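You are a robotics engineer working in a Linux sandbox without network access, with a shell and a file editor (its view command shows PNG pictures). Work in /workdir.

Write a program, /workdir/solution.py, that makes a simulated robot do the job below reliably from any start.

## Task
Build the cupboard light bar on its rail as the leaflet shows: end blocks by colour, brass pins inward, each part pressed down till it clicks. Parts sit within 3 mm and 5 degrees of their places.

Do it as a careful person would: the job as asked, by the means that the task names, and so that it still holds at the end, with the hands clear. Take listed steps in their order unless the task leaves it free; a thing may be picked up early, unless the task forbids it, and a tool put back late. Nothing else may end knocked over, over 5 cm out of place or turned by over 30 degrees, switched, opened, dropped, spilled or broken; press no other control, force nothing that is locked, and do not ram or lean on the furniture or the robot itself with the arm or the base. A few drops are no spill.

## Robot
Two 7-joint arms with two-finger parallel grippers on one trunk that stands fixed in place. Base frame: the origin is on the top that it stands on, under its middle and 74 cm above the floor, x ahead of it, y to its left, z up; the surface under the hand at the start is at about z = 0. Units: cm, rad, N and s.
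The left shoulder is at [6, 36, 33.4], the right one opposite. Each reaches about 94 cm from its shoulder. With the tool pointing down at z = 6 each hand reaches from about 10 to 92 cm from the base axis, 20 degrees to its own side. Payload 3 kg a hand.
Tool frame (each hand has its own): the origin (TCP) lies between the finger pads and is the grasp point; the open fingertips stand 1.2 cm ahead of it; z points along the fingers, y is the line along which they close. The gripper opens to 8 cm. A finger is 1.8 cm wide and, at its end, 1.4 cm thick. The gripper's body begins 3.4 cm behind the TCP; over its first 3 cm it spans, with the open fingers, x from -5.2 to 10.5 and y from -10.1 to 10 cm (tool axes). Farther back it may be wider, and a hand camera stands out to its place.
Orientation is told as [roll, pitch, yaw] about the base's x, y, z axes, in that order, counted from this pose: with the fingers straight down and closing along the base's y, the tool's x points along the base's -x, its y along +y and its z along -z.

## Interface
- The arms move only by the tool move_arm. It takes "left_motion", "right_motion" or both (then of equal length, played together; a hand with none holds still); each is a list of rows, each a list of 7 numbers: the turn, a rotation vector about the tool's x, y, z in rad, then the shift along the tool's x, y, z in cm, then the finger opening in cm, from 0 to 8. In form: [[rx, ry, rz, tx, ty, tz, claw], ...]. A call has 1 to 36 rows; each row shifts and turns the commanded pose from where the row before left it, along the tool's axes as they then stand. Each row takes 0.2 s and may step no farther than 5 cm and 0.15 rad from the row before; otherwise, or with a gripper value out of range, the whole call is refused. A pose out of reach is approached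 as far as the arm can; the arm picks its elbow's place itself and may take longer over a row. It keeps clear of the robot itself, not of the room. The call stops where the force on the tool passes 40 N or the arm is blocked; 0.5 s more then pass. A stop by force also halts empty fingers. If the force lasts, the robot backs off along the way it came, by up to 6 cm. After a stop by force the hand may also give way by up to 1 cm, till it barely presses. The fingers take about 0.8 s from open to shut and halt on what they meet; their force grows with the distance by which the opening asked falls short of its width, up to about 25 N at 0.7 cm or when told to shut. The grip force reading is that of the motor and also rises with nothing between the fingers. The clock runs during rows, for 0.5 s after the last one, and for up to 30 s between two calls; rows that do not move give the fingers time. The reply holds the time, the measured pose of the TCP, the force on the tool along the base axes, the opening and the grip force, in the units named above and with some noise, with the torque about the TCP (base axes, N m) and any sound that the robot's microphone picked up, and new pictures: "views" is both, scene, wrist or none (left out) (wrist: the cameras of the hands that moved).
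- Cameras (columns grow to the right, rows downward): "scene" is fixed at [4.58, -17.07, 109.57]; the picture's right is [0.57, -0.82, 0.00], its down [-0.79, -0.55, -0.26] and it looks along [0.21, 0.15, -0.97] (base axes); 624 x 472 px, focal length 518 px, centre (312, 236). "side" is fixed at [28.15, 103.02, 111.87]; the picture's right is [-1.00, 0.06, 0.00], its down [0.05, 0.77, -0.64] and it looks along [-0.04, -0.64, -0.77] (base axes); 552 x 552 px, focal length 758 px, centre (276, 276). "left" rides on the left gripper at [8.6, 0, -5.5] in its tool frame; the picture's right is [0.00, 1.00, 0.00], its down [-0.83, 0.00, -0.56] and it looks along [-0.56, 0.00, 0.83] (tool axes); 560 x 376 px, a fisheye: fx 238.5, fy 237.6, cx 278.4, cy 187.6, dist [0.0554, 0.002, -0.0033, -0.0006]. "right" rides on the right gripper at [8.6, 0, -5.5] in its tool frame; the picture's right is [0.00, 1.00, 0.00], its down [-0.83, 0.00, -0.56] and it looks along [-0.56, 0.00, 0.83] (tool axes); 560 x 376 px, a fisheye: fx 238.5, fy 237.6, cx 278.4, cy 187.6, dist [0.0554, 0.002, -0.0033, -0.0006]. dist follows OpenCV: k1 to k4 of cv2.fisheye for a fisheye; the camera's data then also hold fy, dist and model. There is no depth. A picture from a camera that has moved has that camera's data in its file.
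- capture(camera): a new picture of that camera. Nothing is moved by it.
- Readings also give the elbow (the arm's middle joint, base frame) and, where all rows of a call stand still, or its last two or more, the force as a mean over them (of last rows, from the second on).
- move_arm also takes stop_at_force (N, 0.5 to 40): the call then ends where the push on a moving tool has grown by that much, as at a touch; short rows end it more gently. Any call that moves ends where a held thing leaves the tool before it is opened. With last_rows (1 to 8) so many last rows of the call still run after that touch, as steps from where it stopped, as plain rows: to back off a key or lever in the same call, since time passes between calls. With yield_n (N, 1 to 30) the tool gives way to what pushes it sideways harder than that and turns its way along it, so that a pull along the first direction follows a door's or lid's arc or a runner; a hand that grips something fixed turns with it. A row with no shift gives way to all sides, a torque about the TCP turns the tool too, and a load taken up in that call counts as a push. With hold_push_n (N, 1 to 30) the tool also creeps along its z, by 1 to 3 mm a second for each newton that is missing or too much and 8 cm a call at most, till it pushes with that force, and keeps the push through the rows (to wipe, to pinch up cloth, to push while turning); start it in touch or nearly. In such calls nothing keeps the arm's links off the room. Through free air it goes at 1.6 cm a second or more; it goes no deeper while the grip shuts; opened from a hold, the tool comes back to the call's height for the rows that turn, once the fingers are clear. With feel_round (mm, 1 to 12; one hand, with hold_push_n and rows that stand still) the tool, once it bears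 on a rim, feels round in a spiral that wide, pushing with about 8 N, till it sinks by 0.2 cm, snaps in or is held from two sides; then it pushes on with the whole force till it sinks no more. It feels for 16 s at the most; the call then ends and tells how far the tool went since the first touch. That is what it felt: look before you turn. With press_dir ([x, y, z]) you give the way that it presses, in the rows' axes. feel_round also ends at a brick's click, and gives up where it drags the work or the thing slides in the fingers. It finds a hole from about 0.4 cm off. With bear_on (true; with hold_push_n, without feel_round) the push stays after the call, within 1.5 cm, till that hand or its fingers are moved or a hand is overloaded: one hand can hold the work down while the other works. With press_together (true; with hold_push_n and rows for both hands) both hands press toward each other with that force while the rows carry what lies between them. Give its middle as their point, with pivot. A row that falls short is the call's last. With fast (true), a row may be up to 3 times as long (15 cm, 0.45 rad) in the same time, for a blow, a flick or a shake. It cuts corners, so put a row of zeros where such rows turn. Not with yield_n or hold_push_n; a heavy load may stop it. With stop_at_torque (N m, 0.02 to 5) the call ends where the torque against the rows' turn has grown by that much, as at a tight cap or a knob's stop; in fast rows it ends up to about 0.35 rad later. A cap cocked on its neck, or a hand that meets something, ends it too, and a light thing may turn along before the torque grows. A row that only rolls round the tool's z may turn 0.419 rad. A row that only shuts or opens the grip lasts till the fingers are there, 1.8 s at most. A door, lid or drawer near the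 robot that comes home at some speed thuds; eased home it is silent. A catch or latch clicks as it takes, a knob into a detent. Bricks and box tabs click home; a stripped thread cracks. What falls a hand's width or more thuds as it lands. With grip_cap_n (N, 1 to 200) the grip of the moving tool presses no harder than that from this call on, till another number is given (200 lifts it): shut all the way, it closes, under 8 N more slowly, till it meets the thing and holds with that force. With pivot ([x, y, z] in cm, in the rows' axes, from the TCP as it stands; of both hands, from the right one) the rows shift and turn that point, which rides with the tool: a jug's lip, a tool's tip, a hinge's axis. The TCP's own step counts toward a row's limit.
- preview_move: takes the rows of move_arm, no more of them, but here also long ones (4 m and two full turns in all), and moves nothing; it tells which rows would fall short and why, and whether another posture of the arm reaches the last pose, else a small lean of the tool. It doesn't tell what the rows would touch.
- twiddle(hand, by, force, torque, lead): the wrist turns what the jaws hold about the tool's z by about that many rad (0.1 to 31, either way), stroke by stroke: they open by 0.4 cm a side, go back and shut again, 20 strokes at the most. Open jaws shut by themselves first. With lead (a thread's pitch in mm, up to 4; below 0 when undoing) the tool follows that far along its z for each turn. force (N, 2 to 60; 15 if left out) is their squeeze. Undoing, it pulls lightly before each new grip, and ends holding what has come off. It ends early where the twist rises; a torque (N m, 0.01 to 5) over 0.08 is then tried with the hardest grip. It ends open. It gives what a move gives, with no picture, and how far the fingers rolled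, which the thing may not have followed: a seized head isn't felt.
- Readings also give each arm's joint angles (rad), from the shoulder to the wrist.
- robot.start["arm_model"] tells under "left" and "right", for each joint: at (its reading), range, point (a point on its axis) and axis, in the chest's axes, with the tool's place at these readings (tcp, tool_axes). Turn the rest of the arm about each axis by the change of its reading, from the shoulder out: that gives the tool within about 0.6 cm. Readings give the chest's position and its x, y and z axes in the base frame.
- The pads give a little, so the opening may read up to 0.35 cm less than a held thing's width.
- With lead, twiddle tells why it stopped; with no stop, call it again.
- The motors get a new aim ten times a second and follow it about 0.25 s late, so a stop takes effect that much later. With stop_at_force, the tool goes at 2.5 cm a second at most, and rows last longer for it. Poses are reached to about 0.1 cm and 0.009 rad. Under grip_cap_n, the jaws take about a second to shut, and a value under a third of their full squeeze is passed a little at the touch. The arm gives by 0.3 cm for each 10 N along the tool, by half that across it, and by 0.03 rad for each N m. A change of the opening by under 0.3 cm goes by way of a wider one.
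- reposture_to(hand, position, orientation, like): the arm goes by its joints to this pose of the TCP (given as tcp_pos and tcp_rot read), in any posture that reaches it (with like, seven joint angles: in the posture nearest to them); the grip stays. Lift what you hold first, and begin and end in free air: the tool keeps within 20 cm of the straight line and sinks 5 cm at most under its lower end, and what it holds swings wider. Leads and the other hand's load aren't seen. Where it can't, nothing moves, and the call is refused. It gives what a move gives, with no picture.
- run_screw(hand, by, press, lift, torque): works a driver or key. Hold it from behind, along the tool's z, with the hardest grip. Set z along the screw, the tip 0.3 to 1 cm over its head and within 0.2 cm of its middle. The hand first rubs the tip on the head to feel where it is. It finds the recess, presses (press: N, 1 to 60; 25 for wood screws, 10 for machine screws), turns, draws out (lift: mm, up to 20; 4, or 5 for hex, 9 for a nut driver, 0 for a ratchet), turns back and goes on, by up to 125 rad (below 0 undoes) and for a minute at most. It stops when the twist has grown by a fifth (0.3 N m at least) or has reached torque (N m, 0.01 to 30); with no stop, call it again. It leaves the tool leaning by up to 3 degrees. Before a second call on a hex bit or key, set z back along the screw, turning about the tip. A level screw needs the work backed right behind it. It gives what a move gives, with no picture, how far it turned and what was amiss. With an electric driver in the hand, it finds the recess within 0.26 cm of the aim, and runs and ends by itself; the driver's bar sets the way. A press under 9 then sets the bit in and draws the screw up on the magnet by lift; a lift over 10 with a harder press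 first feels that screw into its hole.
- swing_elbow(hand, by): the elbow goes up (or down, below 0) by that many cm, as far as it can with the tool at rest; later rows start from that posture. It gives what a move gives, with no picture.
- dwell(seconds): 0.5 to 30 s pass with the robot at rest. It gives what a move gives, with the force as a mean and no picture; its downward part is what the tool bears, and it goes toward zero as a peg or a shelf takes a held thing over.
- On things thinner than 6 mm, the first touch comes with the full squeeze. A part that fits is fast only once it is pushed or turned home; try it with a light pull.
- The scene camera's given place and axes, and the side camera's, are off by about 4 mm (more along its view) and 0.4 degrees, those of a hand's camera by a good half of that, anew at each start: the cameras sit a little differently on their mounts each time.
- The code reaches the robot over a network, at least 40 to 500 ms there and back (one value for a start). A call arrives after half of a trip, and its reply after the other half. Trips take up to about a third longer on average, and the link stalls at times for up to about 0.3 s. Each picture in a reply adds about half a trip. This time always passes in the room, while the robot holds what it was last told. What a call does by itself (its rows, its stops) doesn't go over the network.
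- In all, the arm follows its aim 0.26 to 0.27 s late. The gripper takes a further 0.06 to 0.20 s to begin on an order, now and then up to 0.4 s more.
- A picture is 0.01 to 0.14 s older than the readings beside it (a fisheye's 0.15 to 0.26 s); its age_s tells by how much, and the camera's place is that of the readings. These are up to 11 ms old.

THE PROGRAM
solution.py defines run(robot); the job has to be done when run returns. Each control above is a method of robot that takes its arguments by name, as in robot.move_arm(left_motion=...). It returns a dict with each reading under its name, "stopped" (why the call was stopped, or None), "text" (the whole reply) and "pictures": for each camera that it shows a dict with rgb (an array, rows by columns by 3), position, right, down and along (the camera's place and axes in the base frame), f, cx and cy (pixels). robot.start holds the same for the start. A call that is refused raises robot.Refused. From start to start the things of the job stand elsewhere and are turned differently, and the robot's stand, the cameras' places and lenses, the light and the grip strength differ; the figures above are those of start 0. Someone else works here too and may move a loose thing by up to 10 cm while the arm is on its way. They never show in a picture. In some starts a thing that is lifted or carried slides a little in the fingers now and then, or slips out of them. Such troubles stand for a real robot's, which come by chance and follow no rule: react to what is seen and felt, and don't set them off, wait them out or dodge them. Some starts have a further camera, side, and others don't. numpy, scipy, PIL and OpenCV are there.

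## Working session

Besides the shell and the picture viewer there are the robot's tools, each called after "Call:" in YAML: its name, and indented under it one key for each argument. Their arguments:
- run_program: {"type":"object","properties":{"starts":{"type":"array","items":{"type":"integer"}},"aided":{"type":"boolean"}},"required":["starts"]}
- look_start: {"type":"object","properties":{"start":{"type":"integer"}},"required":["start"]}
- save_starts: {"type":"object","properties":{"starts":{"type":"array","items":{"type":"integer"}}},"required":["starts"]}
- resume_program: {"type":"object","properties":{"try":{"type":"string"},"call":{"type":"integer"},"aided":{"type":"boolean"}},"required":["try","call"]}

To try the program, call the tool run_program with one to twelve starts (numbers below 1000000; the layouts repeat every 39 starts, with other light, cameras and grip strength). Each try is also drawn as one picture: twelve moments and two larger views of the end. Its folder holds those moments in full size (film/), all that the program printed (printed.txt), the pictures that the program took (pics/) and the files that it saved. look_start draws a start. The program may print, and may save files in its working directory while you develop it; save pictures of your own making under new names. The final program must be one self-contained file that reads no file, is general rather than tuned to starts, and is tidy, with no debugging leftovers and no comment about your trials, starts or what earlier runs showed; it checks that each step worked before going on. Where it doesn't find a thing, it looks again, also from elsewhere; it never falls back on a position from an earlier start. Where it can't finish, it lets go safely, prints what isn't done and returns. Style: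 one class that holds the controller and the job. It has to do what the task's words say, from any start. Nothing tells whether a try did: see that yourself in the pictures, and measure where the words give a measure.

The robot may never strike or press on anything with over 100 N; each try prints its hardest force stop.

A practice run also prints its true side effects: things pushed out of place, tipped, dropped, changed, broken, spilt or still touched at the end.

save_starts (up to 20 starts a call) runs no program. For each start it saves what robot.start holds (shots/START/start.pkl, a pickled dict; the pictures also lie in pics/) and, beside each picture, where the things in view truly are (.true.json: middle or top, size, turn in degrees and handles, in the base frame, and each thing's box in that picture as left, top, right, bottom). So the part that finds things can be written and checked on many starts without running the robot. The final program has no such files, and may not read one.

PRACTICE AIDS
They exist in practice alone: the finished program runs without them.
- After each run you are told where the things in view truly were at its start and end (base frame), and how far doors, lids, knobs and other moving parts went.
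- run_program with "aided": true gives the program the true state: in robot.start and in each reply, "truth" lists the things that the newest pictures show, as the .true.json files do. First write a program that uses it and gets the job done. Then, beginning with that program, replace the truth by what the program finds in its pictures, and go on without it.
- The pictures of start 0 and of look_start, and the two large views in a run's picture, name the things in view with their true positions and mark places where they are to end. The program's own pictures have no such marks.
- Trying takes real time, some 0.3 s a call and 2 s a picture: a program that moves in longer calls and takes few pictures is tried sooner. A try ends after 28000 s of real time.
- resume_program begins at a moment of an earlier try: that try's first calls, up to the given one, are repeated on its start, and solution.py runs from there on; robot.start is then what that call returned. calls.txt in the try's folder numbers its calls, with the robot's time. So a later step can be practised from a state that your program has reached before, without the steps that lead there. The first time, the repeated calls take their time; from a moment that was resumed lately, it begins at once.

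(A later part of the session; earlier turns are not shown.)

```bash
sed -n 921,1360p /workdir/solution.py
```

```text
            return None
        edges, points, pixels, distance, first, outline = (a[keep] for a in (edges, points, pixels, distance, first, outline))
        slope = np.stack([self.project(view, points + 0.01 * axis) - pixels for axis in np.eye(3)], -1) / 0.01
        along = np.einsum('nij,nj->ni', slope, edges[:, 3:6] @ frame[:3, :3].T)
        along /= np.linalg.norm(along, axis=1, keepdims=True) + 1e-9
        across = along[:, ::-1] * (1, -1)
        inward = -np.where(first[:, None], edges[:, 9:12], edges[:, 6:9]) @ frame[:3, :3].T
        across *= np.sign(np.einsum('ni,nij,nj->n', across, slope, inward) + 1e-12)[:, None]
        span = np.clip(reach * view.focal[0] / distance, 1.6, 16)[:, None]
        offsets = np.arange(-np.ceil(span.max()) - 2, np.ceil(span.max()) + 2.1, 0.5)
        line = pixels[:, None] + offsets[:, None] * across[:, None]
        profile = np.mean([self.sample(view.rgb, line + shift * along[:, None]) for shift in (-1, 0, 1)], 0)
        change = ndimage.gaussian_filter1d(profile, 1.3, axis=1, order=1, mode='nearest') * 2
        tint = edges[:, None, 12:15] * outline[:, None, None]
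        strength = np.where(tint.any(2), (change * tint).sum(2), np.linalg.norm(change, axis=2))
        peak = (strength == ndimage.maximum_filter1d(strength, 3)) & (abs(offsets) <= span) & (strength > 2)
        score = peak * strength * np.exp(-(offsets / span) ** 2)
        index = np.clip(score.argmax(1), 1, len(offsets) - 2)
        before, middle, after = (strength[np.arange(len(index)), index + k] for k in (-1, 0, 1))
        miss = offsets[index] + np.clip(0.25 * (before - after) / np.minimum(before - 2 * middle + after, -1e-6), -0.5, 0.5)
        weight = peak.any(1) * ramp(middle, 0, 12) * np.where(outline, 1, 0.6)
        return points, miss, np.einsum('ni,nij->nj', across, slope), weight, outline & (edges[:, 15] != PRINT)

    def fit(self, things, views, reaches=(0.6, 0.3, 0.15, 0.1), freedom=None, calibrate=(), doubt=1.0):
        """Moves things (and the named cameras' mounts) till their edges match the pictures, and sets their support.
        Each has a seventh unknown: by how many pixels blur and rounded edges make it look smaller."""
        models = [self.model(thing) for thing in things]
        origins = [thing.pose for thing in things] + [self.mounts[camera] for camera in calibrate]
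        prior = np.array(list(freedom or [FLAT] * len(things)) + [doubt * np.array(MOUNT)] * len(calibrate))
        prior = np.diag((0.5 / np.c_[prior, np.full(len(prior), SHRINK)].ravel()) ** 2)
        state = np.zeros((len(origins), 7))
        for reach in reaches:
            solids = [(thing.pose, boxes) for thing, (_, boxes) in zip(things, models)]
            blocks = []
            for view, (index, thing) in product(views, enumerate(things)):
                found = self.edges(view, thing.pose, models[index][0], solids if len(things) < 4 else solids[index:index + 1], reach)
                if found:
                    points, miss, gradient, weight, outline = found
                    rows, columns = np.c_[leverage(thing.pose, points, gradient), outline], 7 * index + np.arange(7)
                    if view.camera in calibrate:
                        rows = np.c_[rows, -leverage(self.camera_frame(view), points, gradient)]
                        columns = np.r_[columns, 7 * (len(things) + calibrate.index(view.camera)) + np.arange(6)]
                    blocks.append((index, columns, rows, miss, weight))
            change = np.zeros(state.size)
            for scale in (3, 1.5, 1, 0.7, 0.5)[0 if reach > 0.2 else 1:]:
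                normal, pull = prior.copy(), -prior @ state.ravel()
                for _, columns, rows, miss, weight in blocks:
                    weighted = rows.T * weight ** 2 / (1 + ((miss - rows @ change[columns]) / scale) ** 2)
                    normal[np.ix_(columns, columns)] += weighted @ rows
                    pull[columns] += weighted @ miss
                change = np.linalg.solve(normal, pull)
            state[:, :6] += change.reshape(state.shape)[:, :6]
            moved = [origin @ pose(*shift[:6]) for origin, shift in zip(origins, state)]
            self.mounts.update(zip(calibrate, moved[len(things):]))
            for thing, frame in zip(things, moved):
                thing.pose = frame
        counts = np.zeros((len(things), 2))
        for index, columns, rows, miss, weight in blocks:
            counts[index] += ((abs(miss - rows @ change[columns]) < 0.8) & (weight > 0.15)).sum(), len(miss)
        for thing, (hits, tries) in zip(things, counts):
            thing.support, thing.evidence = hits / max(tries, 20), hits - tries / 2

    def find_rail(self, views):
        """The rail, known by its red and its blue end; None if these views don't show it."""
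        step = 0.4
        grid = np.dstack(np.meshgrid(np.arange(0, 70, step), np.arange(-90, 120, step), indexing='ij'))
        top = self.top_view(views, grid, 0.6)
        ends = []
        for colour in (RED, BLUE):
            image = cv2.GaussianBlur(top[..., colour], (0, 0), 1.2 / step)
            peaks = (image > 0.2) & (image == ndimage.maximum_filter(image, 9))
            ends.append(grid[peaks][np.argsort(-image[peaks])[:6]])
        rails = []
        for red, blue, along in product(*ends, (0, 0.9, -0.9) if self.seated else (0,)):
            if 43.3 < np.linalg.norm(blue - red) < (49.5 if self.seated else 47.3):
                rails.append(SimpleNamespace(kind='rail', pose=pose(*(red + blue) / 2, yaw=np.arctan2(*(blue - red)[::-1])) @ pose(along)))
                self.fit(rails[-1:], views, (1.0, 0.6, 0.3))
        return max((rail for rail in rails if rail.support > 0.3), key=lambda rail: rail.support, default=None)

    def table_seen(self, views, points):
        """For each point, whether some view sees the bare table through it."""
        seen = np.zeros(len(points), bool)
        for view in views:
            open_ = np.flatnonzero(~seen & (points[:, 2] < view.frame[2, 3] - 3))
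            pixels = np.rint(self.project(view, points[open_])).astype(int)
            seen[open_] = view.table[tuple(np.clip(pixels[:, ::-1] + 1, 0, np.subtract(view.table.shape, 1)).T)]
        return seen

    def find_wall(self, views):
        """The wall stands where the table that is seen ends."""
        grid = np.stack(np.meshgrid(np.arange(0, 100, 0.5), np.arange(-60, 100, 1.), [0.], indexing='ij'), -1)
        counts = self.table_seen(views, grid.reshape(-1, 3)).reshape(grid.shape[:2]).sum(1)
        self.wall = 0.5 * np.argmax(np.r_[np.ones(90), counts[90:] >= 6, 0] == 0)

    def map_room(self, views, parts):
        """Carves away all space through which the table was seen; what is left, but for rail and parts, may be occupied."""
        first = self.field is None
        if first:
            self.corner = np.array([0, self.rail.pose[1, 3] - 70, CELL])
        shape = (int(self.wall / CELL) + 4, int(140 / CELL), int(CLUTTER_HEIGHT / CELL))
        ground = self.corner + CELL * np.dstack([*np.indices(shape[:2]), np.zeros(shape[:2])])
        allowed = (self.body_gap(ground) > 3) & (ground[..., 0] > 3)
        for thing, level in product([self.rail] + parts, (0, 3, 6)):
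            allowed &= self.box_gap(thing, ground + (0, 0, CELL * level)) > 1.3
        solid = np.zeros(shape, bool)
        for level in range(shape[2]):
            solid[allowed, level] = ~self.table_seen(views, ground[allowed] + (0, 0, CELL * level))
            solid[..., level] = ndimage.binary_opening(solid[..., level], np.ones((2, 2)))
            allowed = solid[..., level].copy()
            if level % 3:
                allowed[1:] |= solid[:-1, :, level]
        self.add_leaflet(solid, ground[:, 0, 0], ground[0, :, 1])
        nearest = ndimage.distance_transform_edt(~solid, return_distances=False, return_indices=True)
        cells = np.indices(shape, np.int32, sparse=True)
        self.field = np.sqrt(sum(np.float32(a - b) ** 2 for a, b in zip(nearest, cells))) * CELL - CELL / 2
        if first:
            self.first_field = self.field

    def add_leaflet(self, solid, x, y):
        """No view carves the space above the leaning leaflet, so it is put in as a slope from its long straight foot."""
        ground, z = solid[..., 0], CELL * np.arange(1, solid.shape[2] + 1)
        deep = ndimage.uniform_filter1d(ground.astype(float), int(7 / CELL), axis=0, origin=-int(3.5 / CELL))
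        deep = ground & (deep > 0.75) & (x > self.rail.pose[0, 3] + 5)[:, None]
        front = x[deep.argmax(0)]
        rows = deep.any(0) & (front < self.wall - 10) & (abs(y - self.rail.pose[1, 3]) < 36)
        lines = np.array(list(product(np.arange(-0.3, 0.3, 0.01), np.arange(20, 70, 0.5))))
        hits = rows & (abs(lines[:, :1] * (y - y.mean()) + lines[:, 1:] - front) < 0.6)
        rows = hits[hits.sum(1).argmax()]
        if rows.sum() * CELL > 25:
            depth = (x[:, None] - np.polyval(np.polyfit(y[rows], front[rows], 1), y))[..., None]
            aside = abs(y - np.median(y[rows]))[:, None]
            under = z < LEAFLET_SLOPE * (depth + 0.6)
            solid &= under | (aside > 25) | (depth < -1)
            solid |= under & (aside < 20) & (z < CLUTTER_HEIGHT - 1)

    def box_gap(self, thing, points):
        length, width, height = SIZE[thing.kind]
        height = height if thing.kind in ('rail', 'link') else 2.3
        local = (points - thing.pose[:3, 3]) @ thing.pose[:3, :3] - (0, 0, height / 2)
        outside = abs(local) - (length, width, height / 2)
        return np.linalg.norm(np.maximum(outside, 0), axis=-1) + np.minimum(outside.max(-1), 0)

    # Planning

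    def corners(self, kind):
        return np.array([corner for box in self.shapes[kind][1] for corner in product(*np.transpose(box))])

    def pinches(self, thing, awkward):
        """Ways to take a thing as it lies: the tool's poses, the openings to come with, the least widths and the prices."""
        half, axes = np.multiply(SIZE[thing.kind], (1, 1, 0.5)), thing.pose[:3, :3].T
        corners, ways = apply(thing.pose, self.corners(thing.kind)), []
        free = awkward and thing is not self.rail
        pitches, rolls = (PITCHES[:9], ROLLS[:3 if lies_flat(thing) else 7]) if free else (PITCHES[:4], ROLLS[:1])
        flip, slide, pitch, roll = np.array(list(product((0, np.pi), (0, 1, -1, 2, -2)[:5 if awkward else 3], pitches, rolls))).T
        for across in range(3) if free else (1,):
            if half[across] < 3.6 and abs(axes[across, 2]) < 0.87:
                along, up = sorted(np.delete(range(3), across), key=lambda axis: abs(axes[axis, 2]))
                yaw = np.arctan2(-axes[across, 0], axes[across, 1]) + flip
                tools = leaning(pitch, roll, yaw)
                closing = tools[:, :3, 1]
                low, high = (closing @ corners.T).min(1), (closing @ corners.T).max(1)
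                opening = high - low + 2 * BEVEL + PLAY
                spot = middle(thing) + np.outer(slide * min(0.3 * half[along], 5), axes[along])
                edge = spot[:, 2] + half[up] * abs(axes[up, 2]) - half[across] * abs(axes[across, 2])
                tips = edge - GRIP_DEPTH.get(thing.kind, 0.8) - abs(roll) * (opening + 1.4)
                spot[:, 2] = np.maximum(tips, 0.2) - fingertips(tools, opening)[..., 2].min(1)
                aside = ((low + high) / 2 - (spot * closing).sum(1)) / np.cos(roll) ** 2
                tools[:, :3, 3] = spot + aside[:, None] * closing * (1, 1, 0)
                askew = np.arccos(np.minimum(abs(closing @ axes[across]), 1))
                price = 1.2 * abs(slide) + 7 * abs(pitch) + 15 * abs(roll) + 15 * askew + 2 * (across == 0)
                width = np.full(len(tools), 2 * (half[across] if lies_flat(thing) else half.min()))
                ways.append([column[opening <= 8] for column in (tools, opening, width, price)])
        return [np.concatenate(column) for column in zip(*ways)]

    def pokes(self, thing):
        """Like pinches, for setting the closed fingertips on top of a thing."""
        length, width, height = SIZE[thing.kind]
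        for turns, rolls in ((24, ROLLS[:1]), (60, ROLLS[:7])):
            yaw, along, across, pitch, roll = np.array(list(product(
                np.arange(turns) * 2 * np.pi / turns, (0, 1, -1), (0, 1, -1)[:3 if lies_flat(thing) else 1], PITCHES, rolls))).T
            tools = leaning(pitch, roll, heading(thing.pose) + yaw)
            tips = np.einsum('nij,nj->ni', tools[:, :3, :3], np.c_[-0.9 * np.sign(pitch), -1.3 * np.sign(roll), 0 * yaw + 1.2])
            spots = apply(thing.pose, np.c_[along * length / 2, across * (width - 0.48 * height), 0 * yaw + height / 2])
            tools[:, :3, 3] = spots + (0, 0, abs(thing.pose[2, 1:3]) @ (width, height / 2)) - tips
            batches = np.array_split(tools, len(rolls))
            clear = np.isfinite(np.concatenate([self.stance_cost(batch, 0, self.things(thing)) for batch in batches]))
            if (clear & (pitch < SKID_PITCH)).sum() > 40:
                break
        price = 3 * abs(along) + 3 * abs(across) + 6 * abs(pitch) + 12 * np.sqrt(abs(roll)) + 18 * (pitch > SKID_PITCH)
        return [column[clear] for column in (tools, 0 * yaw, 0 * yaw, price)]

    def landings(self, kind, grips, openings):
        """For each grip, the part's best pose above a spot of the table at which to let go, so that it gets
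        onto its foot or nearer to that, and the price."""
        pitch, roll = np.array(list(product(PITCHES[:9], ROLLS))).T
        tools = leaning(pitch, roll, 0)
        frames = tools @ np.linalg.inv(grips)[:, None]
        length, width, height = SIZE[kind]
        weight = height * (0.65 if kind == 'cover' else 0.5)
        faces = (length, width, height - weight, length, width, weight)
        toward = np.maximum(0, np.dstack([-frames[..., 2, :3], frames[..., 2, :3]]) / faces) ** 6
        centres, radii = self.hand_balls(tools, 0)
        hand = np.minimum((centres[:, 8:, 2] - radii[8:]).min(1) - 0.8, fingertips(tools, openings[:, None])[..., 2].min(-1) - 0.15)
        part = apply(frames, self.corners(kind))[..., 2].min(-1) - BEVEL
        price = toward @ RESTING / toward.sum(-1) + 10 * np.arccos(np.clip(frames[..., 2, 2], -1, 1)) + 8 * np.maximum(0, part - hand)
        price += 5 * abs(roll) + 4 * abs(pitch)
        best = np.arange(len(grips)), price.argmin(1)
        frames = pose(z=-np.minimum(part, hand)[best], yaw=-heading(frames[best])) @ frames[best]
        frames[:, :2, 3] = -frames[:, :2, 2] * height / 2
        return frames, price[best] - price.min()

    def stance_cost(self, tools, openings, things):
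        """The price of the room that the hand has in these poses, among these things and all that stands about."""
        centres, radii = self.hand_balls(tools, openings)
        room, body = self.hand_gaps(tools, openings)
        gap = np.full(room.shape, 9.)
        for thing in things:
            near = self.box_gap(thing, tools[..., :3, 3]) < 15
            gap[near] = np.minimum(gap[near], (self.box_gap(thing, centres[near]) - radii - 0.4 * (np.arange(len(radii)) >= 8)).min(-1))
< truncated lines 220-227 >
...ch_cost(self, hand, tools):
        q, good = self.postures(hand, tools)
        cost = np.where(good, self.posture_cost(hand, q), np.inf).reshape(len(tools), -1).min(1)
        return cost + np.maximum(0, -tools[:, 1, 3] * SIDE[hand] - 8) / 20

    def blind_cost(self, tools):
        """Along a bare stretch of the rail the camera finds nothing to measure from."""
        marks = np.array([-23, 23] + [part.place[0, 3] for part in self.seated])
        camera = (np.linalg.inv(self.rail.pose) @ tools @ np.r_[CAMERA, 1])[..., 0]
        return 5.0 * (abs(camera[..., None] - marks).min(-1) > 5)

    def pairings(self, hand, thing, goals, prices, purpose):
        """Grips and goals for a thing, priced by the two ends of the way alone."""
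        poked = purpose == SLIDING and thing is not self.rail
        picks, openings, widths, cost = self.pokes(thing) if poked else self.pinches(thing, purpose != MOUNTING)
        grips = np.linalg.inv(thing.pose) @ picks
        tilts, price = self.landings(thing.kind, grips, openings) if purpose == LAYING else (np.tile(np.eye(4), (len(grips), 1, 1)), 0)
        cost = cost + price + self.stance_cost(picks, openings, self.things(thing))
        cost += sum(6 * (np.linalg.norm(picks - pick, axis=(1, 2)) < 2) for other, pick in self.shunned if other == hand)
        tips = fingertips(picks, openings)[:, :, None]
        cost += sum(5 * (np.linalg.norm(tips - snag, axis=-1) < 1.5).any((1, 2)) for snag in self.snags)
        chosen = varied(cost, picks, 200, 0.3)
        cost[chosen] += self.reach_cost(hand, picks[chosen]) if len(chosen) else 0
        around = [other for other in (self.loose if purpose == MOUNTING else self.things()) if other is not thing]
        for index in chosen[varied(cost[chosen], picks[chosen], 14, 1.5)]:
            drops = goals @ tilts[index] @ grips[index]
            total = cost[index] + prices + np.linalg.norm((drops - picks[index])[:, :2, 3], axis=-1) / 30 + 0.7 * (hand != self.busy)
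            total += self.stance_cost(drops, openings[index], around) + (self.blind_cost(drops) if purpose == MOUNTING else 0)
            if poked:
                total[np.isinf(self.stance_cost(np.linspace(picks[index], drops, 10), 0, around)).any(0)] = np.inf
            for goal in varied(total, drops, 6, 2 * poked):
                yield SimpleNamespace(cost=total[goal], purpose=purpose, hand=hand, thing=thing, pick=picks[index], drop=drops[goal],
                                      held=np.linalg.inv(grips[index]), opening=openings[index], width=widths[index])

    def routes(self, plan):
        """The plan with its best way from the pick to the drop, once for either sense of the turn."""
        along = np.linspace(0, 1, 28)
        start, goal = plan.pick @ plan.held, plan.drop @ plan.held
        line = start[:3, 3] + along[:, None] * (goal - start)[:3, 3]
        slid = plan.purpose == SLIDING
        bulge, delay, extra = np.array([(0, 0, 0.)] if slid else list(product((0, 3, -3, 7, -7, 13), (0, 0.25), (0, 7)))).T[..., None]
        swell = np.minimum(1, 5 * np.minimum(along, 1 - along))
        turn = wrap(lean_of(plan.drop) - lean_of(plan.pick))
        for change in (turn, turn - (0, 0, 2 * np.pi * np.sign(turn[2]))):
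            if abs(change[2]) > (1 if slid else 5):
                continue
            frames = leaning(*np.moveaxis(lean_of(plan.pick) + ramp(along, delay, 1 - delay)[..., None] * change, -1, 0)) @ plan.held
            frames[..., :3, 3] = 0
            lowest = apply(frames, outline(plan.thing.kind))[..., 2].min(-1)
            frames = pose(line[:, 0] + bulge * swell, line[:, 1], line[:, 2] if slid else CARRY_HEIGHT - lowest + extra * swell) @ frames
            tools = frames @ np.linalg.inv(plan.held)
            room, body = (gap.min(-1) for gap in self.hand_gaps(tools, plan.opening))
            if not slid:
                room = np.minimum(room, self.room_gap(apply(frames, outline(plan.thing.kind))).min((1, 2)))
            aside = apply(np.linalg.inv(self.rail.pose), frames[..., :3, 3])[..., 1]
            over_rail = (abs(aside) < 4).mean(1) * np.linalg.norm(line[-1] - line[0])
            cost = shortfall(room, 0.3, 2.5) + shortfall(body, 0.1, 1.5) + (abs(bulge) / 10 + extra / 2 + delay / 2)[:, 0] + over_rail / 10
            if slid:
                cost += self.stance_cost(tools[0, ::3], plan.opening, self.things(plan.thing)).max() / 2
            if np.isfinite(cost.min()):
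                yield SimpleNamespace(**{**vars(plan), 'route': tools[cost.argmin()], 'cost': plan.cost + cost.min() + abs(change[2]) / 3})

    def with_postures(self, hand, plans):
        """Completes plans by the posture in which the arm best follows their way; drops those that it can't follow."""
        paths = np.array([[*raised(plan.pick, np.linspace(LOOK_HEIGHT, 0, 4)), *plan.route, plan.drop] for plan in plans])
        starts, costs = [], []
        for sense in (1, -1):
            q, good = self.postures(hand, paths[:, ::sense][:, 0])
            start, cost = np.zeros_like(q), np.full(len(q), np.inf)
            if good.any():
                track, followed = self.follow(hand, q[good], np.repeat(paths[:, ::sense], len(POSTURES), 0)[good])
                start[good], cost[good] = track[:, ::sense][:, 0], np.where(followed, self.posture_cost(hand, track).max(1), np.inf)
            starts.append(start.reshape(len(plans), -1, 7))
            costs.append(cost.reshape(len(plans), -1))
        for plan, start, cost in zip(plans, np.hstack(starts), np.hstack(costs)):
            if np.isfinite(cost.min()):
                plan.posture, plan.cost = start[cost.argmin()], plan.cost + cost.min() - plan.reach
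                yield plan

    def plans(self, purpose, offers):
        """Plans that take a thing to a goal, the cheapest first; each offer has a thing, its goals and their prices."""
        queue, ready = [], []
        for hand in HANDS:
            pairings = sorted((plan for offer in offers for plan in self.pairings(hand, *offer, purpose)), key=lambda plan: plan.cost)[:120]
            for plan, reach in zip(pairings, self.reach_cost(hand, np.array([plan.drop for plan in pairings])) if pairings else ()):
                plan.reach, plan.cost = reach / 2, plan.cost + reach
                queue += [plan] * bool(np.isfinite(reach))
        queue = sorted(queue, key=lambda plan: plan.cost)[:96]
        while queue:
            batch, queue = [routed for plan in queue[:12] for routed in self.routes(plan)], queue[12:]
            for hand in {plan.hand for plan in batch}:
                ready += self.with_postures(hand, [plan for plan in batch if plan.hand == hand])
            ready.sort(key=lambda plan: plan.cost)
            while ready and (not queue or ready[0].cost < queue[0].cost + 3):
                yield ready.pop(0)

    def free_places(self, kind):
        places = [pose(u, 0, z, yaw=yaw) for u, z, yaw in PLACES[kind]]
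        return [place for place in places if not any(part.kind == kind and abs(part.place[0, 3] - place[0, 3]) < 1 for part in self.seated)]

    def nearest_place(self, kind, frame):
        """The free place, in the rail's frame, that is nearest to a part in this pose."""
        places = [place @ pose(yaw=flip) for place in self.free_places(kind) for flip in (0, np.pi)[:1 if 'block' in kind else 2]]
        return min(places, key=lambda place: np.linalg.norm(self.rail.pose @ place - frame))

    def leeway(self, place):
        """The way along the rail (1, -1 or 0) in which a part that comes down between the lamps has no neighbour."""
        apart = np.array([place[0, 3] - part.place[0, 3] for part in self.seated if part.kind == 'lamp'])
        return np.sign(apart[(abs(apart) > 6) & (abs(apart) < 11)]).sum()

    def best_places(self, part):
        """The free places in which this part has least often failed to click, either way round where that is allowed."""
        places = self.free_places(part.kind)
        tries = [part.refusals.count(round(place[0, 3])) for place in places]
        return np.array([place @ pose(yaw=flip) for place, count in zip(places, tries) if count == min(tries)
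                         for flip in (0, np.pi)[:1 if 'block' in part.kind else 2]])

    def mounting_plans(self, parts):
        offers = []
        for part in parts:
            places = self.best_places(part)
            prices = np.array([2.0 * (part.kind == 'lamp' and not self.leeway(place)) for place in places])
            offers.append((part, self.rail.pose @ places, prices))
        return self.plans(MOUNTING, offers)

    def onward(self, plan):
        """The plan that takes a held part on to the next place worth trying; None if this arm can't."""
        hand, options = plan.hand, []
        for drop in self.rail.pose @ self.best_places(plan.thing) @ np.linalg.inv(plan.held):
            cost = self.stance_cost(drop[None], plan.opening, [other for other in self.loose if other is not plan.thing])[0]
            for option in self.routes(SimpleNamespace(**{**vars(plan), 'pick': self.aim[hand], 'drop': drop, 'cost': cost})):
                track, followed = self.follow(hand, self.joints(hand)[None], np.array([*option.route, drop]))
                option.cost += self.posture_cost(hand, track).max() if followed[0] else np.inf
                options.append(option)
        best = min(options, key=lambda option: option.cost, default=None)
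        return best if best and best.cost < 14 and self.can_follow(hand, [*best.route, best.drop]) else None

    def crowding(self, frames):
        """The price of lying near the arms' bases, where the elbows are cramped."""
        return sum(np.maximum(0, 32 - np.linalg.norm(frames[:, :2, 3] - arm.points[0, :2], axis=1)) / 3 for arm in self.arms.values())

    def laying_plans(self, parts, rail):
        """Plans that lay a part on a free spot of the table, clear of the rail also in this pose, where it is easy to take."""
        kind = parts[0].kind
        x, y, yaw = np.meshgrid(np.arange(14, self.wall - 15, 2.), self.rail.pose[1, 3] + np.arange(-36, 37, 2.), np.arange(8) * np.pi / 4)
        spots = pose(x.ravel(), y.ravel(), yaw=yaw.ravel())
        rims = apply(spots, outline(kind) * (1, 1, 0) + (0, 0, 0.6))
        gaps = np.min([self.box_gap(thing, rims) for thing in self.things() + [rail]] + [self.room_gap(rims) - 1], (0, 2))
        spots, gaps = spots[gaps > 2.3], gaps[gaps > 2.3]
        prices = np.minimum(self.stance_cost(spots[:, None] @ pose(z=2, yaw=np.array([0, np.pi])) @ DOWN, 5, self.things()), 8).sum(1)
        targets = np.array([(rail.pose @ place)[:2, 3] for place in self.free_places(kind)])
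        prices += self.crowding(spots) + np.linalg.norm(spots[:, None, :2, 3] - targets, axis=-1).min(1) / 10
        prices += 0 if lies_flat(parts[0]) else 2 * np.maximum(0, 5 - gaps)
        best = cheapest(prices, 120)
        return self.plans(LAYING, [(part, spots[best], prices[best]) for part in parts])

    def tolls(self, part, shifts):
        """The price, for each cm, of sliding a part through these shifts from where it lies; it may push loose parts along."""
        rims = apply(shifts @ part.pose, outline(part.kind))
        firm = np.min([self.box_gap(self.rail, rims), self.room_gap(rims), self.body_gap(rims)], (0, -1))
        loose = np.min([self.box_gap(other, rims) for other in self.loose if other is not part] + [self.body_gap(rims)], (0, -1))
        free = firm > min(firm[len(firm) // 2, len(firm) // 2], 0.5) - 0.05
        return np.where(free, 0.15 + ramp(loose, 0.8, 0), 1e3)

    def taking_cost(self, part, shifts, tolls):
        """The price of taking a part after it has been slid by these shifts."""
        picks, openings, _, price = self.pinches(part, not lies_flat(part))
        easy = cheapest(price, 30)
        tools = shifts[:, None] @ picks[easy]
        cost = np.vstack([self.stance_cost(batch, openings[easy], self.things(part)) for batch in np.array_split(tools, 8)])
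        cost += price[easy] - price.min()
        tools, cost = tools[np.arange(len(tools)), cost.argmin(1)], cost.min(1)
        chosen = cheapest(cost + tolls, 150)
        reach = np.full(len(cost), np.inf)
        reach[chosen] = np.min([self.reach_cost(hand, tools[chosen]) for hand in HANDS], 0) if len(chosen) else 0
        return np.minimum(cost + reach, 30) / 2 + self.crowding(shifts @ part.pose) / 2

    def sliding_plans(self, parts):
        """Plans that slide a part under the closed fingertips along the best way to where it can be taken."""
        cells = np.indices((2 * LONGEST_SLIDE + 1,) * 2) - LONGEST_SLIDE
        shifts, far, offers = pose(*cells), np.hypot(*cells), []
        lines = np.linspace(0, cells, 2 * LONGEST_SLIDE, axis=1).round().astype(int) + LONGEST_SLIDE
        for part in parts:
            tolls = self.tolls(part, shifts)
            ahead, straight = np.full(tolls.shape, np.inf), tolls[tuple(lines)].mean(0) * far
            ahead[tolls < 9] = self.taking_cost(part, shifts[tolls < 9], far[tolls < 9] / 2)
            later = ahead + 4
            for _ in range(2 * LONGEST_SLIDE):
                later = np.minimum(later, ndimage.minimum_filter(later, 3) + 1.5 * tolls)
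            goals = shifts @ part.pose
            cost = np.minimum(ahead, later) + straight
            cost += sum(15 * (np.linalg.norm((goals - old)[..., :2, 3], axis=-1) < 2) for old in part.detours)
            chosen = (straight < 20) & (far > 1.2) & ((cells.sum(0) % 2 == 0) | (far < 3))
            if chosen.any():
                offers.append((part, goals[chosen], cost[chosen] + (9 if lies_flat(part) else 34)))
        return self.plans(SLIDING, offers)

    def rail_cost(self, frames):
        """For poses of the rail, the price of the room that the hand has at the tightest of the places still free."""
        grips = pose(z=2, yaw=np.array([0, np.pi])) @ DOWN
        places = np.array([place for kind in PLACES for place in self.free_places(kind)])
        room, body = self.hand_gaps(frames[:, None, None] @ places[:, None] @ grips, 4)
        tight = (np.maximum(0, 2 - room) + np.maximum(0, 2 - body)).min(2).max(1)
        rims = apply(frames, outline('rail'))
        return tight + 3 * np.maximum(0, 1.5 - np.minimum(self.room_gap(rims), self.body_gap(rims)).min(1))

    def better_rail_pose(self):
        """Where to draw the rail to if it lies too near the robot or the clutter for the hand; None if it lies well."""
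        now = self.rail_cost(self.rail.pose[None])[0]
        if now < 1.2:
            return None
        shifts = np.array(list(product(np.arange(-4.4, 4.5, 0.8), np.arange(-3, 3.1, 1.5), np.arange(-0.3, 0.31, 0.05))))
        shifts = shifts[np.hypot(*shifts[:, :2].T) < LONGEST_RAIL_SHIFT]
        frames = pose(*(self.rail.pose[:2, 3] + shifts[:, :2]).T, yaw=heading(self.rail.pose) + shifts[:, 2])
```

```bash
sed -n 1361,1800p /workdir/solution.py
```

```text
        cost = self.rail_cost(frames) + np.hypot(*shifts[:, :2].T) / 15 + abs(shifts[:, 2])
        return frames[cost.argmin()] if cost.min() < now - 0.4 else None

    # The job

    def gaze(self, vantages):
        """Pictures from those of these vantages to which there is a way."""
        views = []
        for hand, q in sorted(filter(None, vantages), key=lambda vantage: vantage[0] != (self.busy or 'left')):
            if self.travel(hand, q, 8):
                views.append(self.look(hand))
        return views

    def survey(self):
        """Finds the rail, the loose parts and all that stands in the way."""
        for hand in HANDS:
            self.park(hand)
        views = [self.look(camera) for camera in ('scene',) + HANDS]
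        self.find_wall(views)
        rail = self.find_rail(views)
        for x in (15, 35):
            if rail is None:
                views += self.gaze(self.overview(x, y, 42, 0) for y in (65, 35, 5, -25))
                rail = self.find_rail(views)
        require(rail, 'the rail is not in sight')
        first = self.rail is None
        x, y = rail.pose[:2, 3] + (0 if first else self.random.uniform(-3, 3, 2))
        rows = ((-10, 0, (36, 12, -12, -34)), (6, -np.pi / 2, (40, 14)), (6, np.pi / 2, (-14, -38)), (24, np.pi, (34, 0, -32)))
        views += self.gaze(self.overview(x + dx, y + dy, CLUTTER_HEIGHT + 7, facing) for dx, facing, column in rows for dy in column)
        rail, doubt = (rail, 1) if first else (self.find_rail(views) or rail, 0.1)
        self.fit([rail], views, (1.0, 0.6, 0.3), calibrate=('scene',), doubt=doubt)
        moved = first or abs(apply(rail.pose, outline('rail')) - apply(self.rail.pose, outline('rail'))).max() > 2
        self.rail = rail
        self.find_wall(views)
        self.take_stock(self.find_parts(views, (0, y - 55), (self.wall, y + 55), doubt), views)
        if moved:
            self.rail_goal = self.better_rail_pose()
        self.stale = False

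    def take_stock(self, found, views):
        """Tells which of the parts found are those known before, seeks the others from near by, and maps the room."""
        known = [part for part in self.loose if lies_flat(part) and part.doubts < 2]
        self.lost += [part for part in self.loose if not lies_flat(part) or part.doubts >= 2]
        self.loose = []
        pairs = sorted((np.linalg.norm(middle(old) - middle(new)), i, j)
                       for i, old in enumerate(known) for j, new in enumerate(found) if old.kind == new.kind)
        known, found = dict(enumerate(known)), dict(enumerate(found))
        for distance, i, j in pairs:
            if distance < 12 and i in known and j in found:
                self.loose.append(known.pop(i))
                self.loose[-1].pose = found.pop(j).pose
        sought, self.lost, close = self.lost + list(known.values()), [], []
        if sought:
            self.map_room(views + self.extra_views, self.loose)
            close = [view for part in sought for view in self.seek(part, views, found.values())]
        for part in found.values():
            wanted = len(self.free_places(part.kind)) - sum(other.kind == part.kind for other in self.loose)
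            if wanted > 0 and all(self.box_gap(other, middle(part)) > 0.1 for other in self.loose):
                vars(part).update(place=None, refusals=[], detours=[], doubts=0)
                self.loose.append(part)
        self.lost = [part for part in self.lost if sum(other.kind == part.kind for other in self.loose) < len(self.free_places(part.kind))]
        self.views = thinned(views + close)
        self.map_room(self.views + self.extra_views, self.loose)

    def look_round(self, spots):
        """What was not seen counts as solid, so more views round a cramped spot may show more room; tells whether it took any."""
        for x, y in spots:
            if self.room_gap(np.array([(x, y, 9.)]))[0] < 12 and all(np.hypot(x - a, y - b) > 8 for a, b in self.inspected):
                self.inspected.append((x, y))
                ring = [self.overview(x - 11 * np.cos(facing), y - 11 * np.sin(facing), CLUTTER_HEIGHT + 6, facing)
                        for facing in np.arange(6) * np.pi / 3]
                self.extra_views += thinned(self.gaze(ring))
                self.map_room(self.views + self.extra_views, self.loose)
                return True
        return False

    def seek(self, part, views, unclaimed):
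        """Looks from four sides for a part that may lie anyhow near where it last was; returns the pictures taken.
        One that had clicked in and turns up nowhere else is hidden in its seat."""
        spots = [middle(other) for other in unclaimed if other.kind == part.kind and np.linalg.norm(middle(other) - middle(part)) < 12]
        spots, taken = np.vstack(spots[:1] + [self.colour_boxes(part.kind, views, middle(part), 14)[:, :3, 3]]), []
        for spot in [spots[0], *spots[np.linalg.norm(spots - spots[0], axis=1) > 4][:1]]:
            close = self.gaze(self.close_up(spot, facing) for facing in (np.arange(4) + self.random.uniform(-0.3, 0.3)) * np.pi / 2)
            taken += close
            found = self.find_tumbled(part.kind, close, spot) if close else None
            if found is not None:
                place, clicked = self.nearest_place(part.kind, found), part.place is not None or self.clicks > len(self.seated)
                part.pose, part.place, part.doubts = found, None, 0
                self.loose.append(part)
                if clicked and abs(self.rail.pose @ place - found).max() < 0.3:
                    self.count_seated(part, place)
                return taken
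        part.doubts += 1
        if part.place is not None and part.doubts > 2:
            self.count_seated(part, part.place)
        else:
            self.lost.append(part)
        return taken

    def lose(self, part):
        """Notes that a part has to be sought near its last pose."""
        self.loose = [other for other in self.loose if other is not part]
        self.lost += [part] * (part is not self.rail)
        self.stale = True

    def count_seated(self, part, place):
        part.place, part.pose = place, self.rail.pose @ place
        self.loose = [other for other in self.loose if other is not part]
        self.seated.append(part)

    def approach(self, plans):
        """Takes a hand over a thing, by the first of these plans that the arm can follow; returns that plan, if any."""
        tried = []
        for plan in islice(plans, 120):
            new = not any(other.hand == plan.hand and abs(other.posture - plan.posture).max() < near for other, near in tried)
            if new and len(tried) < 12:
                arrived = self.travel(plan.hand, plan.posture, plan.opening)
                if arrived and self.can_follow(plan.hand, [plan.pick, *plan.route, plan.drop]):
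                    return plan
                self.shunned.append((plan.hand, plan.pick))
                tried.append((plan, 0.05 if arrived else 0.25))

    def part_fingers(self, hand):
        """Takes shut fingers out of the camera's view as far as there is room, drawing back a little if that helps."""
        least = np.minimum(self.hand_gaps(self.aim[hand], 0), 0.3)
        for opening, back in product((4.5, 3, 2), (0, 1.5)):
            stance = self.aim[hand] @ pose(z=-back)
            if (self.hand_gaps(stance, opening) >= least).all() and (not back or self.glide(hand, [stance])):
                return self.set_fingers(hand, opening)

    def check_place(self, plan):
        """Looks at the thing under the hand, which must still be where it was, and corrects the pick."""
        thing, hand = plan.thing, plan.hand
        if not plan.opening:
            self.part_fingers(hand)
        view = self.look(hand)
        self.set_fingers(hand, plan.opening)
        seen = SimpleNamespace(kind=thing.kind, pose=thing.pose)
        self.fit([seen], [view], (0.6, 0.3, 0.15, 0.1), [RAIL_KNOWN if thing is self.rail else FLAT if lies_flat(thing) else TUMBLED])
        if lies_flat(thing):
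            self.find_pin(seen, [view])
            self.find_foot(seen, [view])
        change = seen.pose @ np.linalg.inv(thing.pose)
        still = np.linalg.norm(middle(seen) - middle(thing)) < 1 and abs(heading(change)) < 0.2 and change[2, 2] > 0
        require(still and seen.support > (0.55 if lies_flat(thing) else 0.45), f'the {thing.kind} is not where it was')
        thing.pose, plan.pick = seen.pose, flattened(change) @ plan.pick

    def take(self, plan):
        hand, pick = plan.hand, plan.pick
        require(self.move(hand, [backed(pick, 2.6)], step=1, rest=1), 'the hand did not get to the part')
        self.settle(hand, backed(pick, 2.2))
        if not self.move(hand, [backed(pick, 0.2)], step=0.35, stop_at_force=7):
            self.snags.append(fingertips(pick, plan.opening))
            raise RuntimeError('the fingers met something')
        self.settle(hand, pick)
        plan.held = pose(*(np.linalg.inv(self.tool(hand)) @ pick)[:3, 3] * (1, 0, 1)) @ plan.held
        self.carried = plan
        self.set_fingers(hand, 0)
        self.check_grip(plan)

    def check_grip(self, plan):
        opening = self.reply[plan.hand + '_opening']
        require(plan.width - 0.45 < opening < plan.opening - 0.6, f'the {plan.thing.kind} is not in the hand')

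    def carry(self, plan, route):
        hand = plan.hand
        arrived = self.move(hand, route[:1], step=1.5)
        for stretch, rest in zip(np.array_split(route[1:], 2), (0, 2)):
            arrived = arrived and self.elbow_clear(hand, stretch) and self.move(hand, stretch, rest=rest)
        self.check_grip(plan)
        require(arrived, f'the {plan.thing.kind} did not get there')

    def release(self, hand):
        self.set_fingers(hand, self.reply[hand + '_opening'] + PLAY)
        self.carried = None
        clear = backed(self.aim[hand], 2.5)
        self.move(hand, [clear, raised(clear, LOOK_HEIGHT - 2.5)], step=1.5)

    def lay_down(self, plan, goal):
        """Lowers a part till it touches and lets go; one that was not flat all the way has to be found again."""
        hand, part = plan.hand, plan.thing
        if self.move(hand, [raised(goal, 1.5)], step=1, stop_at_force=6):
            self.move(hand, [raised(goal, -0.5)], step=0.12, stop_at_force=3)
        flat, part.pose = lies_flat(part), self.tool(hand) @ plan.held
        if flat and lies_flat(part) and self.reply[hand + '_opening'] > 0.5:
            part.pose = flattened(part.pose)
        else:
            self.lose(part)
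        self.release(hand)

    def lay(self, plan):
        self.take(plan)
        self.carry(plan, plan.route)
        self.lay_down(plan, plan.drop)

    def poke(self, plan, force):
        """Sets the closed fingertips on a thing, with this force."""
        require(self.move(plan.hand, [raised(plan.pick, 1.6)], step=1, rest=1), 'the hand did not get to the part')
        require(not self.move(plan.hand, [raised(plan.pick, -1)], step=0.15, stop_at_force=force), f'the {plan.thing.kind} was not felt')

    def slide(self, plan):
        """Drags a part under the fingertips, for no longer than they stay on top of it."""
        hand, part, shift = plan.hand, plan.thing, (plan.drop - plan.pick)[:3, 3]
        self.stale = True
        self.poke(plan, 3)
        self.bear_down(hand, 5, rest=10, bear_on=True)
        height, strokes = self.aim[hand][2, 3], int(np.linalg.norm(shift) / 1.2) + 1
        for _ in range(strokes):
            self.bear_down(hand, 5, [pose(*shift / strokes) @ self.aim[hand]], step=0.3, bear_on=True)
            if self.reply['stopped'] or abs(self.aim[hand][2, 3] - height) > 0.2:
                break
            part.pose = pose(*shift / strokes) @ part.pose
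        self.move(hand, [raised(self.aim[hand], LOOK_HEIGHT)], step=1.5)

    def drag_rail(self, plan):
        self.check_place(plan)
        self.take(plan)
        self.stale = True
        self.move(plan.hand, [plan.drop], step=0.3, stop_at_force=15)
        self.rail.pose = flattened(self.tool(plan.hand) @ plan.held)
        self.release(plan.hand)

    def fit_held(self, plan, view, guess, rail_reach, freedom=HELD_FIRMLY, sunk=0, reach=0.3):
        """Fits the rail, from this guess at its pose, and the held part to one picture, so that the camera's own errors cancel."""
        gripped, mount = self.tool(plan.hand) @ plan.held, self.mounts[plan.hand]
        rail, part = SimpleNamespace(kind='rail', pose=guess), SimpleNamespace(kind=plan.thing.kind, pose=raised(gripped, -sunk))
        self.fit([rail], [view], (rail_reach, 0.35), [RAIL_KNOWN])
        self.fit([rail, part], [view], (reach, reach * 0.6, 0.15, 0.1), [RAIL_KNOWN, freedom], (plan.hand,), 0.3)
        self.mounts[plan.hand], part.slid = mount, np.linalg.inv(gripped) @ part.pose
        part.support -= 0 if freedom is HELD_FIRMLY else 0.08 if part.slid[2, 3] < -SUNK else 0.2
        return rail, part

    def measure(self, plan):
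        """Finds the rail and the held part anew; returns the part's pose in the tool's frame, None if it can't be made out.
        A stud may pass for the edge of a colour patch, so the rail is fitted from several guesses along its length."""
        view = self.look(plan.hand)
        fits = [self.fit_held(plan, view, self.rail.pose @ pose(along), reach) for along, reach in RAIL_GUESSES]
        firm = max(fits, key=lambda fit: fit[0].support + 0.08 * (fit is fits[0]))
        fits = [firm] + [self.fit_held(plan, view, firm[0].pose, 0.35, HELD_ANYHOW, sunk, reach) for sunk, reach in SLIP_GUESSES]
        rail, part = max(fits, key=lambda fit: fit[1].support)
        require(rail.support > 0.33, 'the rail is not where it was')
        self.rail.pose, slid = rail.pose, part.slid
        if abs(slid[0, 3]) < 0.25:
            slid[0, 3] *= 0.6
        held = plan.held @ slid
        if slid[2, 3] < -SUNK:
            plan.held, plan.route = plan.held @ pose(z=slid[2, 3]), raised(plan.route, -slid[2, 3])
        return held if part.support > 0.4 and abs(slid[2, 0]) < 0.25 else None

    def is_home(self, hand, seat):
        """One more snap than pops tells that the part is in; so does a snap with the part right down, when a neighbour popped."""
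        return self.clicks > len(self.seated) or self.clicked and self.tool(hand)[2, 3] - seat[2, 3] < SEATED_WITHIN

    def press_home(self, plan, place):
        """Lines the part up by sight and presses it down; tells whether it clicked into its seat."""
        hand, kind, entry = plan.hand, plan.thing.kind, ENTRY[plan.thing.kind] + 0.2
        for attempt in range(3):
            self.clicked = False
            held = self.measure(plan)
            require(held is not None, f'the {kind} has shifted in the hand')
            aside = pose(0.15 * self.leeway(place) * (attempt == 0 and kind not in ('link', 'cover')))
            seat = self.rail.pose @ aside @ place @ np.linalg.inv(held)
            self.settle(hand, raised(seat, max(self.tool(hand)[2, 3] - seat[2, 3], entry)))
            if attempt == 0:
                free = self.move(hand, [raised(seat, entry)], step=0.3, stop_at_force=4)
                self.move(hand, [] if free else [raised(self.aim[hand], 0.2)], rest=1)
                continue
            self.move(hand, [raised(seat, -1.2)], step=0.1, stop_at_force=PRESS_FORCE)
            if not self.is_home(hand, seat) and kind != 'cover':
                self.bear_down(hand, FEEL_FORCE, rest=3, feel_round=4)
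            if self.is_home(hand, seat):
                return True
            self.check_grip(plan)
            pressed = self.aim[hand]
            for lift in (0.1, 0.3, entry):
                self.move(hand, [raised(pressed, lift)], step=0.3, rest=2)
                if self.clicks > len(self.seated):
                    self.move(hand, [pressed], step=0.1, stop_at_force=PRESS_FORCE)
                    return True
            if kind == 'cover' and pressed[2, 3] - seat[2, 3] < SEATED_WITHIN:
                break
        return False

    def mount(self, plan):
        """Brings a part to its place and presses it in. A cover that goes right down without a click is tried in the next place."""
        part, drop = plan.thing, plan.drop
        self.take(plan)
        self.carry(plan, plan.route)
        for _ in self.free_places(part.kind):
            place = self.nearest_place(part.kind, drop @ plan.held)
            if self.press_home(plan, place):
                self.count_seated(part, place)
                self.release(plan.hand)
                self.clicks = min(self.clicks, len(self.seated))
                return
            print(f'The {part.kind} did not click in at {place[0, 3]:.0f} cm along the rail.')
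            part.refusals.append(round(place[0, 3]))
            onward = self.onward(plan) if part.kind == 'cover' else None
            if not onward:
                break
            plan.route, drop = np.concatenate([plan.route, onward.route]), onward.drop
            self.carry(plan, onward.route)
        require(part.kind == 'cover', f'the {part.kind} did not click in')
        self.let_go()

    def still_seated(self, part, hand, least_support):
        """Looks whether a part is on the rail, unless a link holds it down; one that isn't has to be sought and mounted again."""
        view, self.seated = self.look(hand), [other for other in self.seated if other is not part]
        self.fit([self.rail], [view], (0.8, 0.4), [RAIL_KNOWN])
        part.pose = self.rail.pose @ part.place
        self.fit([self.rail, part], [view], (0.3, 0.2, 0.15), [RAIL_KNOWN, TUMBLED])
        linked = any(other.kind == 'link' and abs(other.place[0, 3] - part.place[0, 3]) < 6 for other in self.seated)
        if part.support > least_support or linked and part.kind != 'cover':
            self.count_seated(part, part.place)
            return True
        self.lose(part)
        return False

    def joint_loose(self):
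        return self.clicks < len(self.seated)

    def secure(self):
        """Presses down the parts round the spot where a joint was heard to come loose, till it has clicked again."""
        for part in sorted(self.seated, key=lambda part: np.linalg.norm((self.rail.pose @ part.place)[:2, 3] - self.pop_spot[:2])):
            if self.joint_loose() and id(part) not in self.pressed_again:
                self.pressed_again.add(id(part))
                plan = self.approach(self.plans(SLIDING, [(part, (self.rail.pose @ part.place)[None], 0)]))
                if plan and self.still_seated(part, plan.hand, 0.4):
                    self.poke(plan, PRESS_FORCE)
                    self.move(plan.hand, [raised(plan.pick, LOOK_HEIGHT)], step=1.5)
                    if self.joint_loose():
                        self.still_seated(part, plan.hand, 0.55)
        if self.joint_loose():
            self.faults.append('a joint came loose and did not click again')
        self.clicks = len(self.seated)

    def carry_out(self, plans):
        plan = self.approach(plans)
        require(plan, 'there is no way to the next part')
        self.shunned.append((plan.hand, plan.pick))
        if plan.thing is self.rail:
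            self.drag_rail(plan)
        else:
            plan.thing.doubts += 1
            self.check_place(plan)
            if plan.purpose != MOUNTING:
                plan.thing.detours.append(plan.thing.pose)
            {MOUNTING: self.mount, LAYING: self.lay, SLIDING: self.slide}[plan.purpose](plan)
            plan.thing.doubts = 0
        self.shunned.pop()

    def room_plans(self):
        """Plans that clear the rail's way, or else draw it to where the hand can work on it."""
        goal = SimpleNamespace(kind='rail', pose=self.rail_goal)
        for part in self.loose:
            if self.box_gap(goal, apply(part.pose, outline(part.kind))).min() < 1.4 and len(part.detours) < 3:
                return self.laying_plans([part], goal)
        self.rail_goal = None
        return self.plans(SLIDING, [(self.rail, goal.pose[None], 0)])

    def detour_plans(self, parts):
        parts = [part for part in parts if len(part.detours) < MOST_DETOURS]
        return merge(*(self.laying_plans(parts, self.rail), self.sliding_plans(parts)) if parts else (), key=lambda plan: plan.cost)

    def part_plans(self, parts):
        """Plans that mount one of these parts or, if that is awkward, first move it to a better spot."""
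        plans = self.mounting_plans(parts)
        best = next(plans, None)
        if best and best.cost < AWKWARD:
            return chain([best], plans)
        if self.look_round([best.pick[:2, 3], best.drop[:2, 3]] if best else [part.pose[:2, 3] for part in parts]):
            return self.part_plans(parts)
        if best is None:
            return self.detour_plans(parts)
        return merge([best], plans, self.detour_plans([best.thing]) if len(best.thing.detours) < 2 else [], key=lambda plan: plan.cost)

    def next_step(self):
        """Sets right a part that has tumbled, makes room at the rail, or goes on with the leaflet's steps."""
        tumbled = sorted((part for part in self.loose if not lies_flat(part)), key=lambda part: -middle(part)[2])
        self.look_round(part.pose[:2, 3] for part in tumbled)
        for plans in chain((self.detour_plans([part]) for part in tumbled), (self.room_plans() for _ in range(self.rail_goal is not None))):
            best = next(plans, None)
            if best:
                return self.carry_out(chain([best], plans))
        self.rail_goal = None
        kind = self.missing()[0]
        parts = [part for part in self.loose if part.kind == kind and lies_flat(part)]
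        require(parts, f'no {kind} lies ready')
        self.carry_out(self.part_plans(parts))

    def let_go(self):
        """Puts what the hand holds back where it came from and gets the hand clear."""
        plan, hand = self.carried, self.busy
        if plan and plan.thing is self.rail:
            self.release(hand)
        elif plan and self.reply[hand + '_opening'] > 0.5:
            nearest = np.linalg.norm((plan.route - self.tool(hand))[:, :2], axis=(1, 2)).argmin()
            if self.move(hand, [raised(self.aim[hand], plan.route[nearest, 2, 3] - self.aim[hand][2, 3])], step=1):
                self.move(hand, plan.route[nearest::-1])
            if self.reply[hand + '_opening'] > 0.5:
                self.lay_down(plan, raised(self.aim[hand], plan.pick[2, 3] - self.aim[hand][2, 3]))
        if self.carried:
            plan.thing.pose, self.carried = self.tool(hand) @ plan.held, None
            self.lose(plan.thing)
        if hand and self.aim[hand][2, 3] < 7:
            self.move(hand, [raised(self.aim[hand], LOOK_HEIGHT)], step=1.5)

    def missing(self):
        return [kind for kind in PLACES for _ in self.free_places(kind)]

    def run(self):
        setbacks, troubles = [], (RuntimeError, ValueError, self.robot.Refused)
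        for _ in range(MOST_STEPS):
            hopeless = len(setbacks) >= MOST_SETBACKS or setbacks and setbacks.count(setbacks[-1]) >= MOST_REPEATS
            if hopeless or not (self.missing() or self.joint_loose()):
                break
            try:
                if self.stale:
                    self.let_go()
                    self.survey()
                if self.joint_loose():
                    self.secure()
                elif self.missing():
                    self.next_step()
            except troubles as trouble:
                print(f'Setback: {trouble}.')
                setbacks.append((str(trouble), len(self.seated)))
                self.stale = True
        with suppress(*troubles):
            self.let_go()
        for hand in HANDS:
            with suppress(*troubles):
                self.park(hand)
        undone = [f'a {kind} is not mounted' for kind in self.missing()] + self.faults + ['a joint is loose'] * self.joint_loose()
        print('Not done: ' + '; '.join(undone) + '.' if undone else 'The light bar is built.')


def run(robot):
    LightBar(robot).run()
```

```bash
cd /workdir && python - <<'E'
import ast,re,collections
s=open('solution.py').read(); t=ast.parse(s)
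words=collections.Counter(re.findall(r'[A-Za-z_]\w*',s))
for n in ast.walk(t):
    if isinstance(n,ast.FunctionDef) and words[n.name]<2 and not n.name.startswith('__'): print('unused def',n.name)
for n in t.body:
    if isinstance(n,ast.Assign):
        for x in ast.walk(n.targets[0]):
            if isinstance(x,ast.Name) and words[x.id]<2: print('unused const',x.id)
    if isinstance(n,(ast.Import,ast.ImportFrom)):
        for a in n.names:
            if words[a.asname or a.name]<2: print('unused import',a.name)
for f in ast.walk(t):
    if isinstance(f,ast.FunctionDef):
        st={x.id for x in ast.walk(f) if isinstance(x,ast.Name) and isinstance(x.ctx,ast.Store)}|{a.arg for a in f.args.args}
        ld={x.id for x in ast.walk(f) if isinstance(x,ast.Name) and isinstance(x.ctx,ast.Load)}
        u=st-ld-{'_','self'}
        if u: print(f.name,u)
print([w for w in ('open(','pickle','truth','imwrite','sleep') if w in s])
E
cp solution.py /tmp/solution_final_057.py; md5sum solution.py
```

```text
[]
78c6e88ce22457217202e58a93c240c5  solution.py
```

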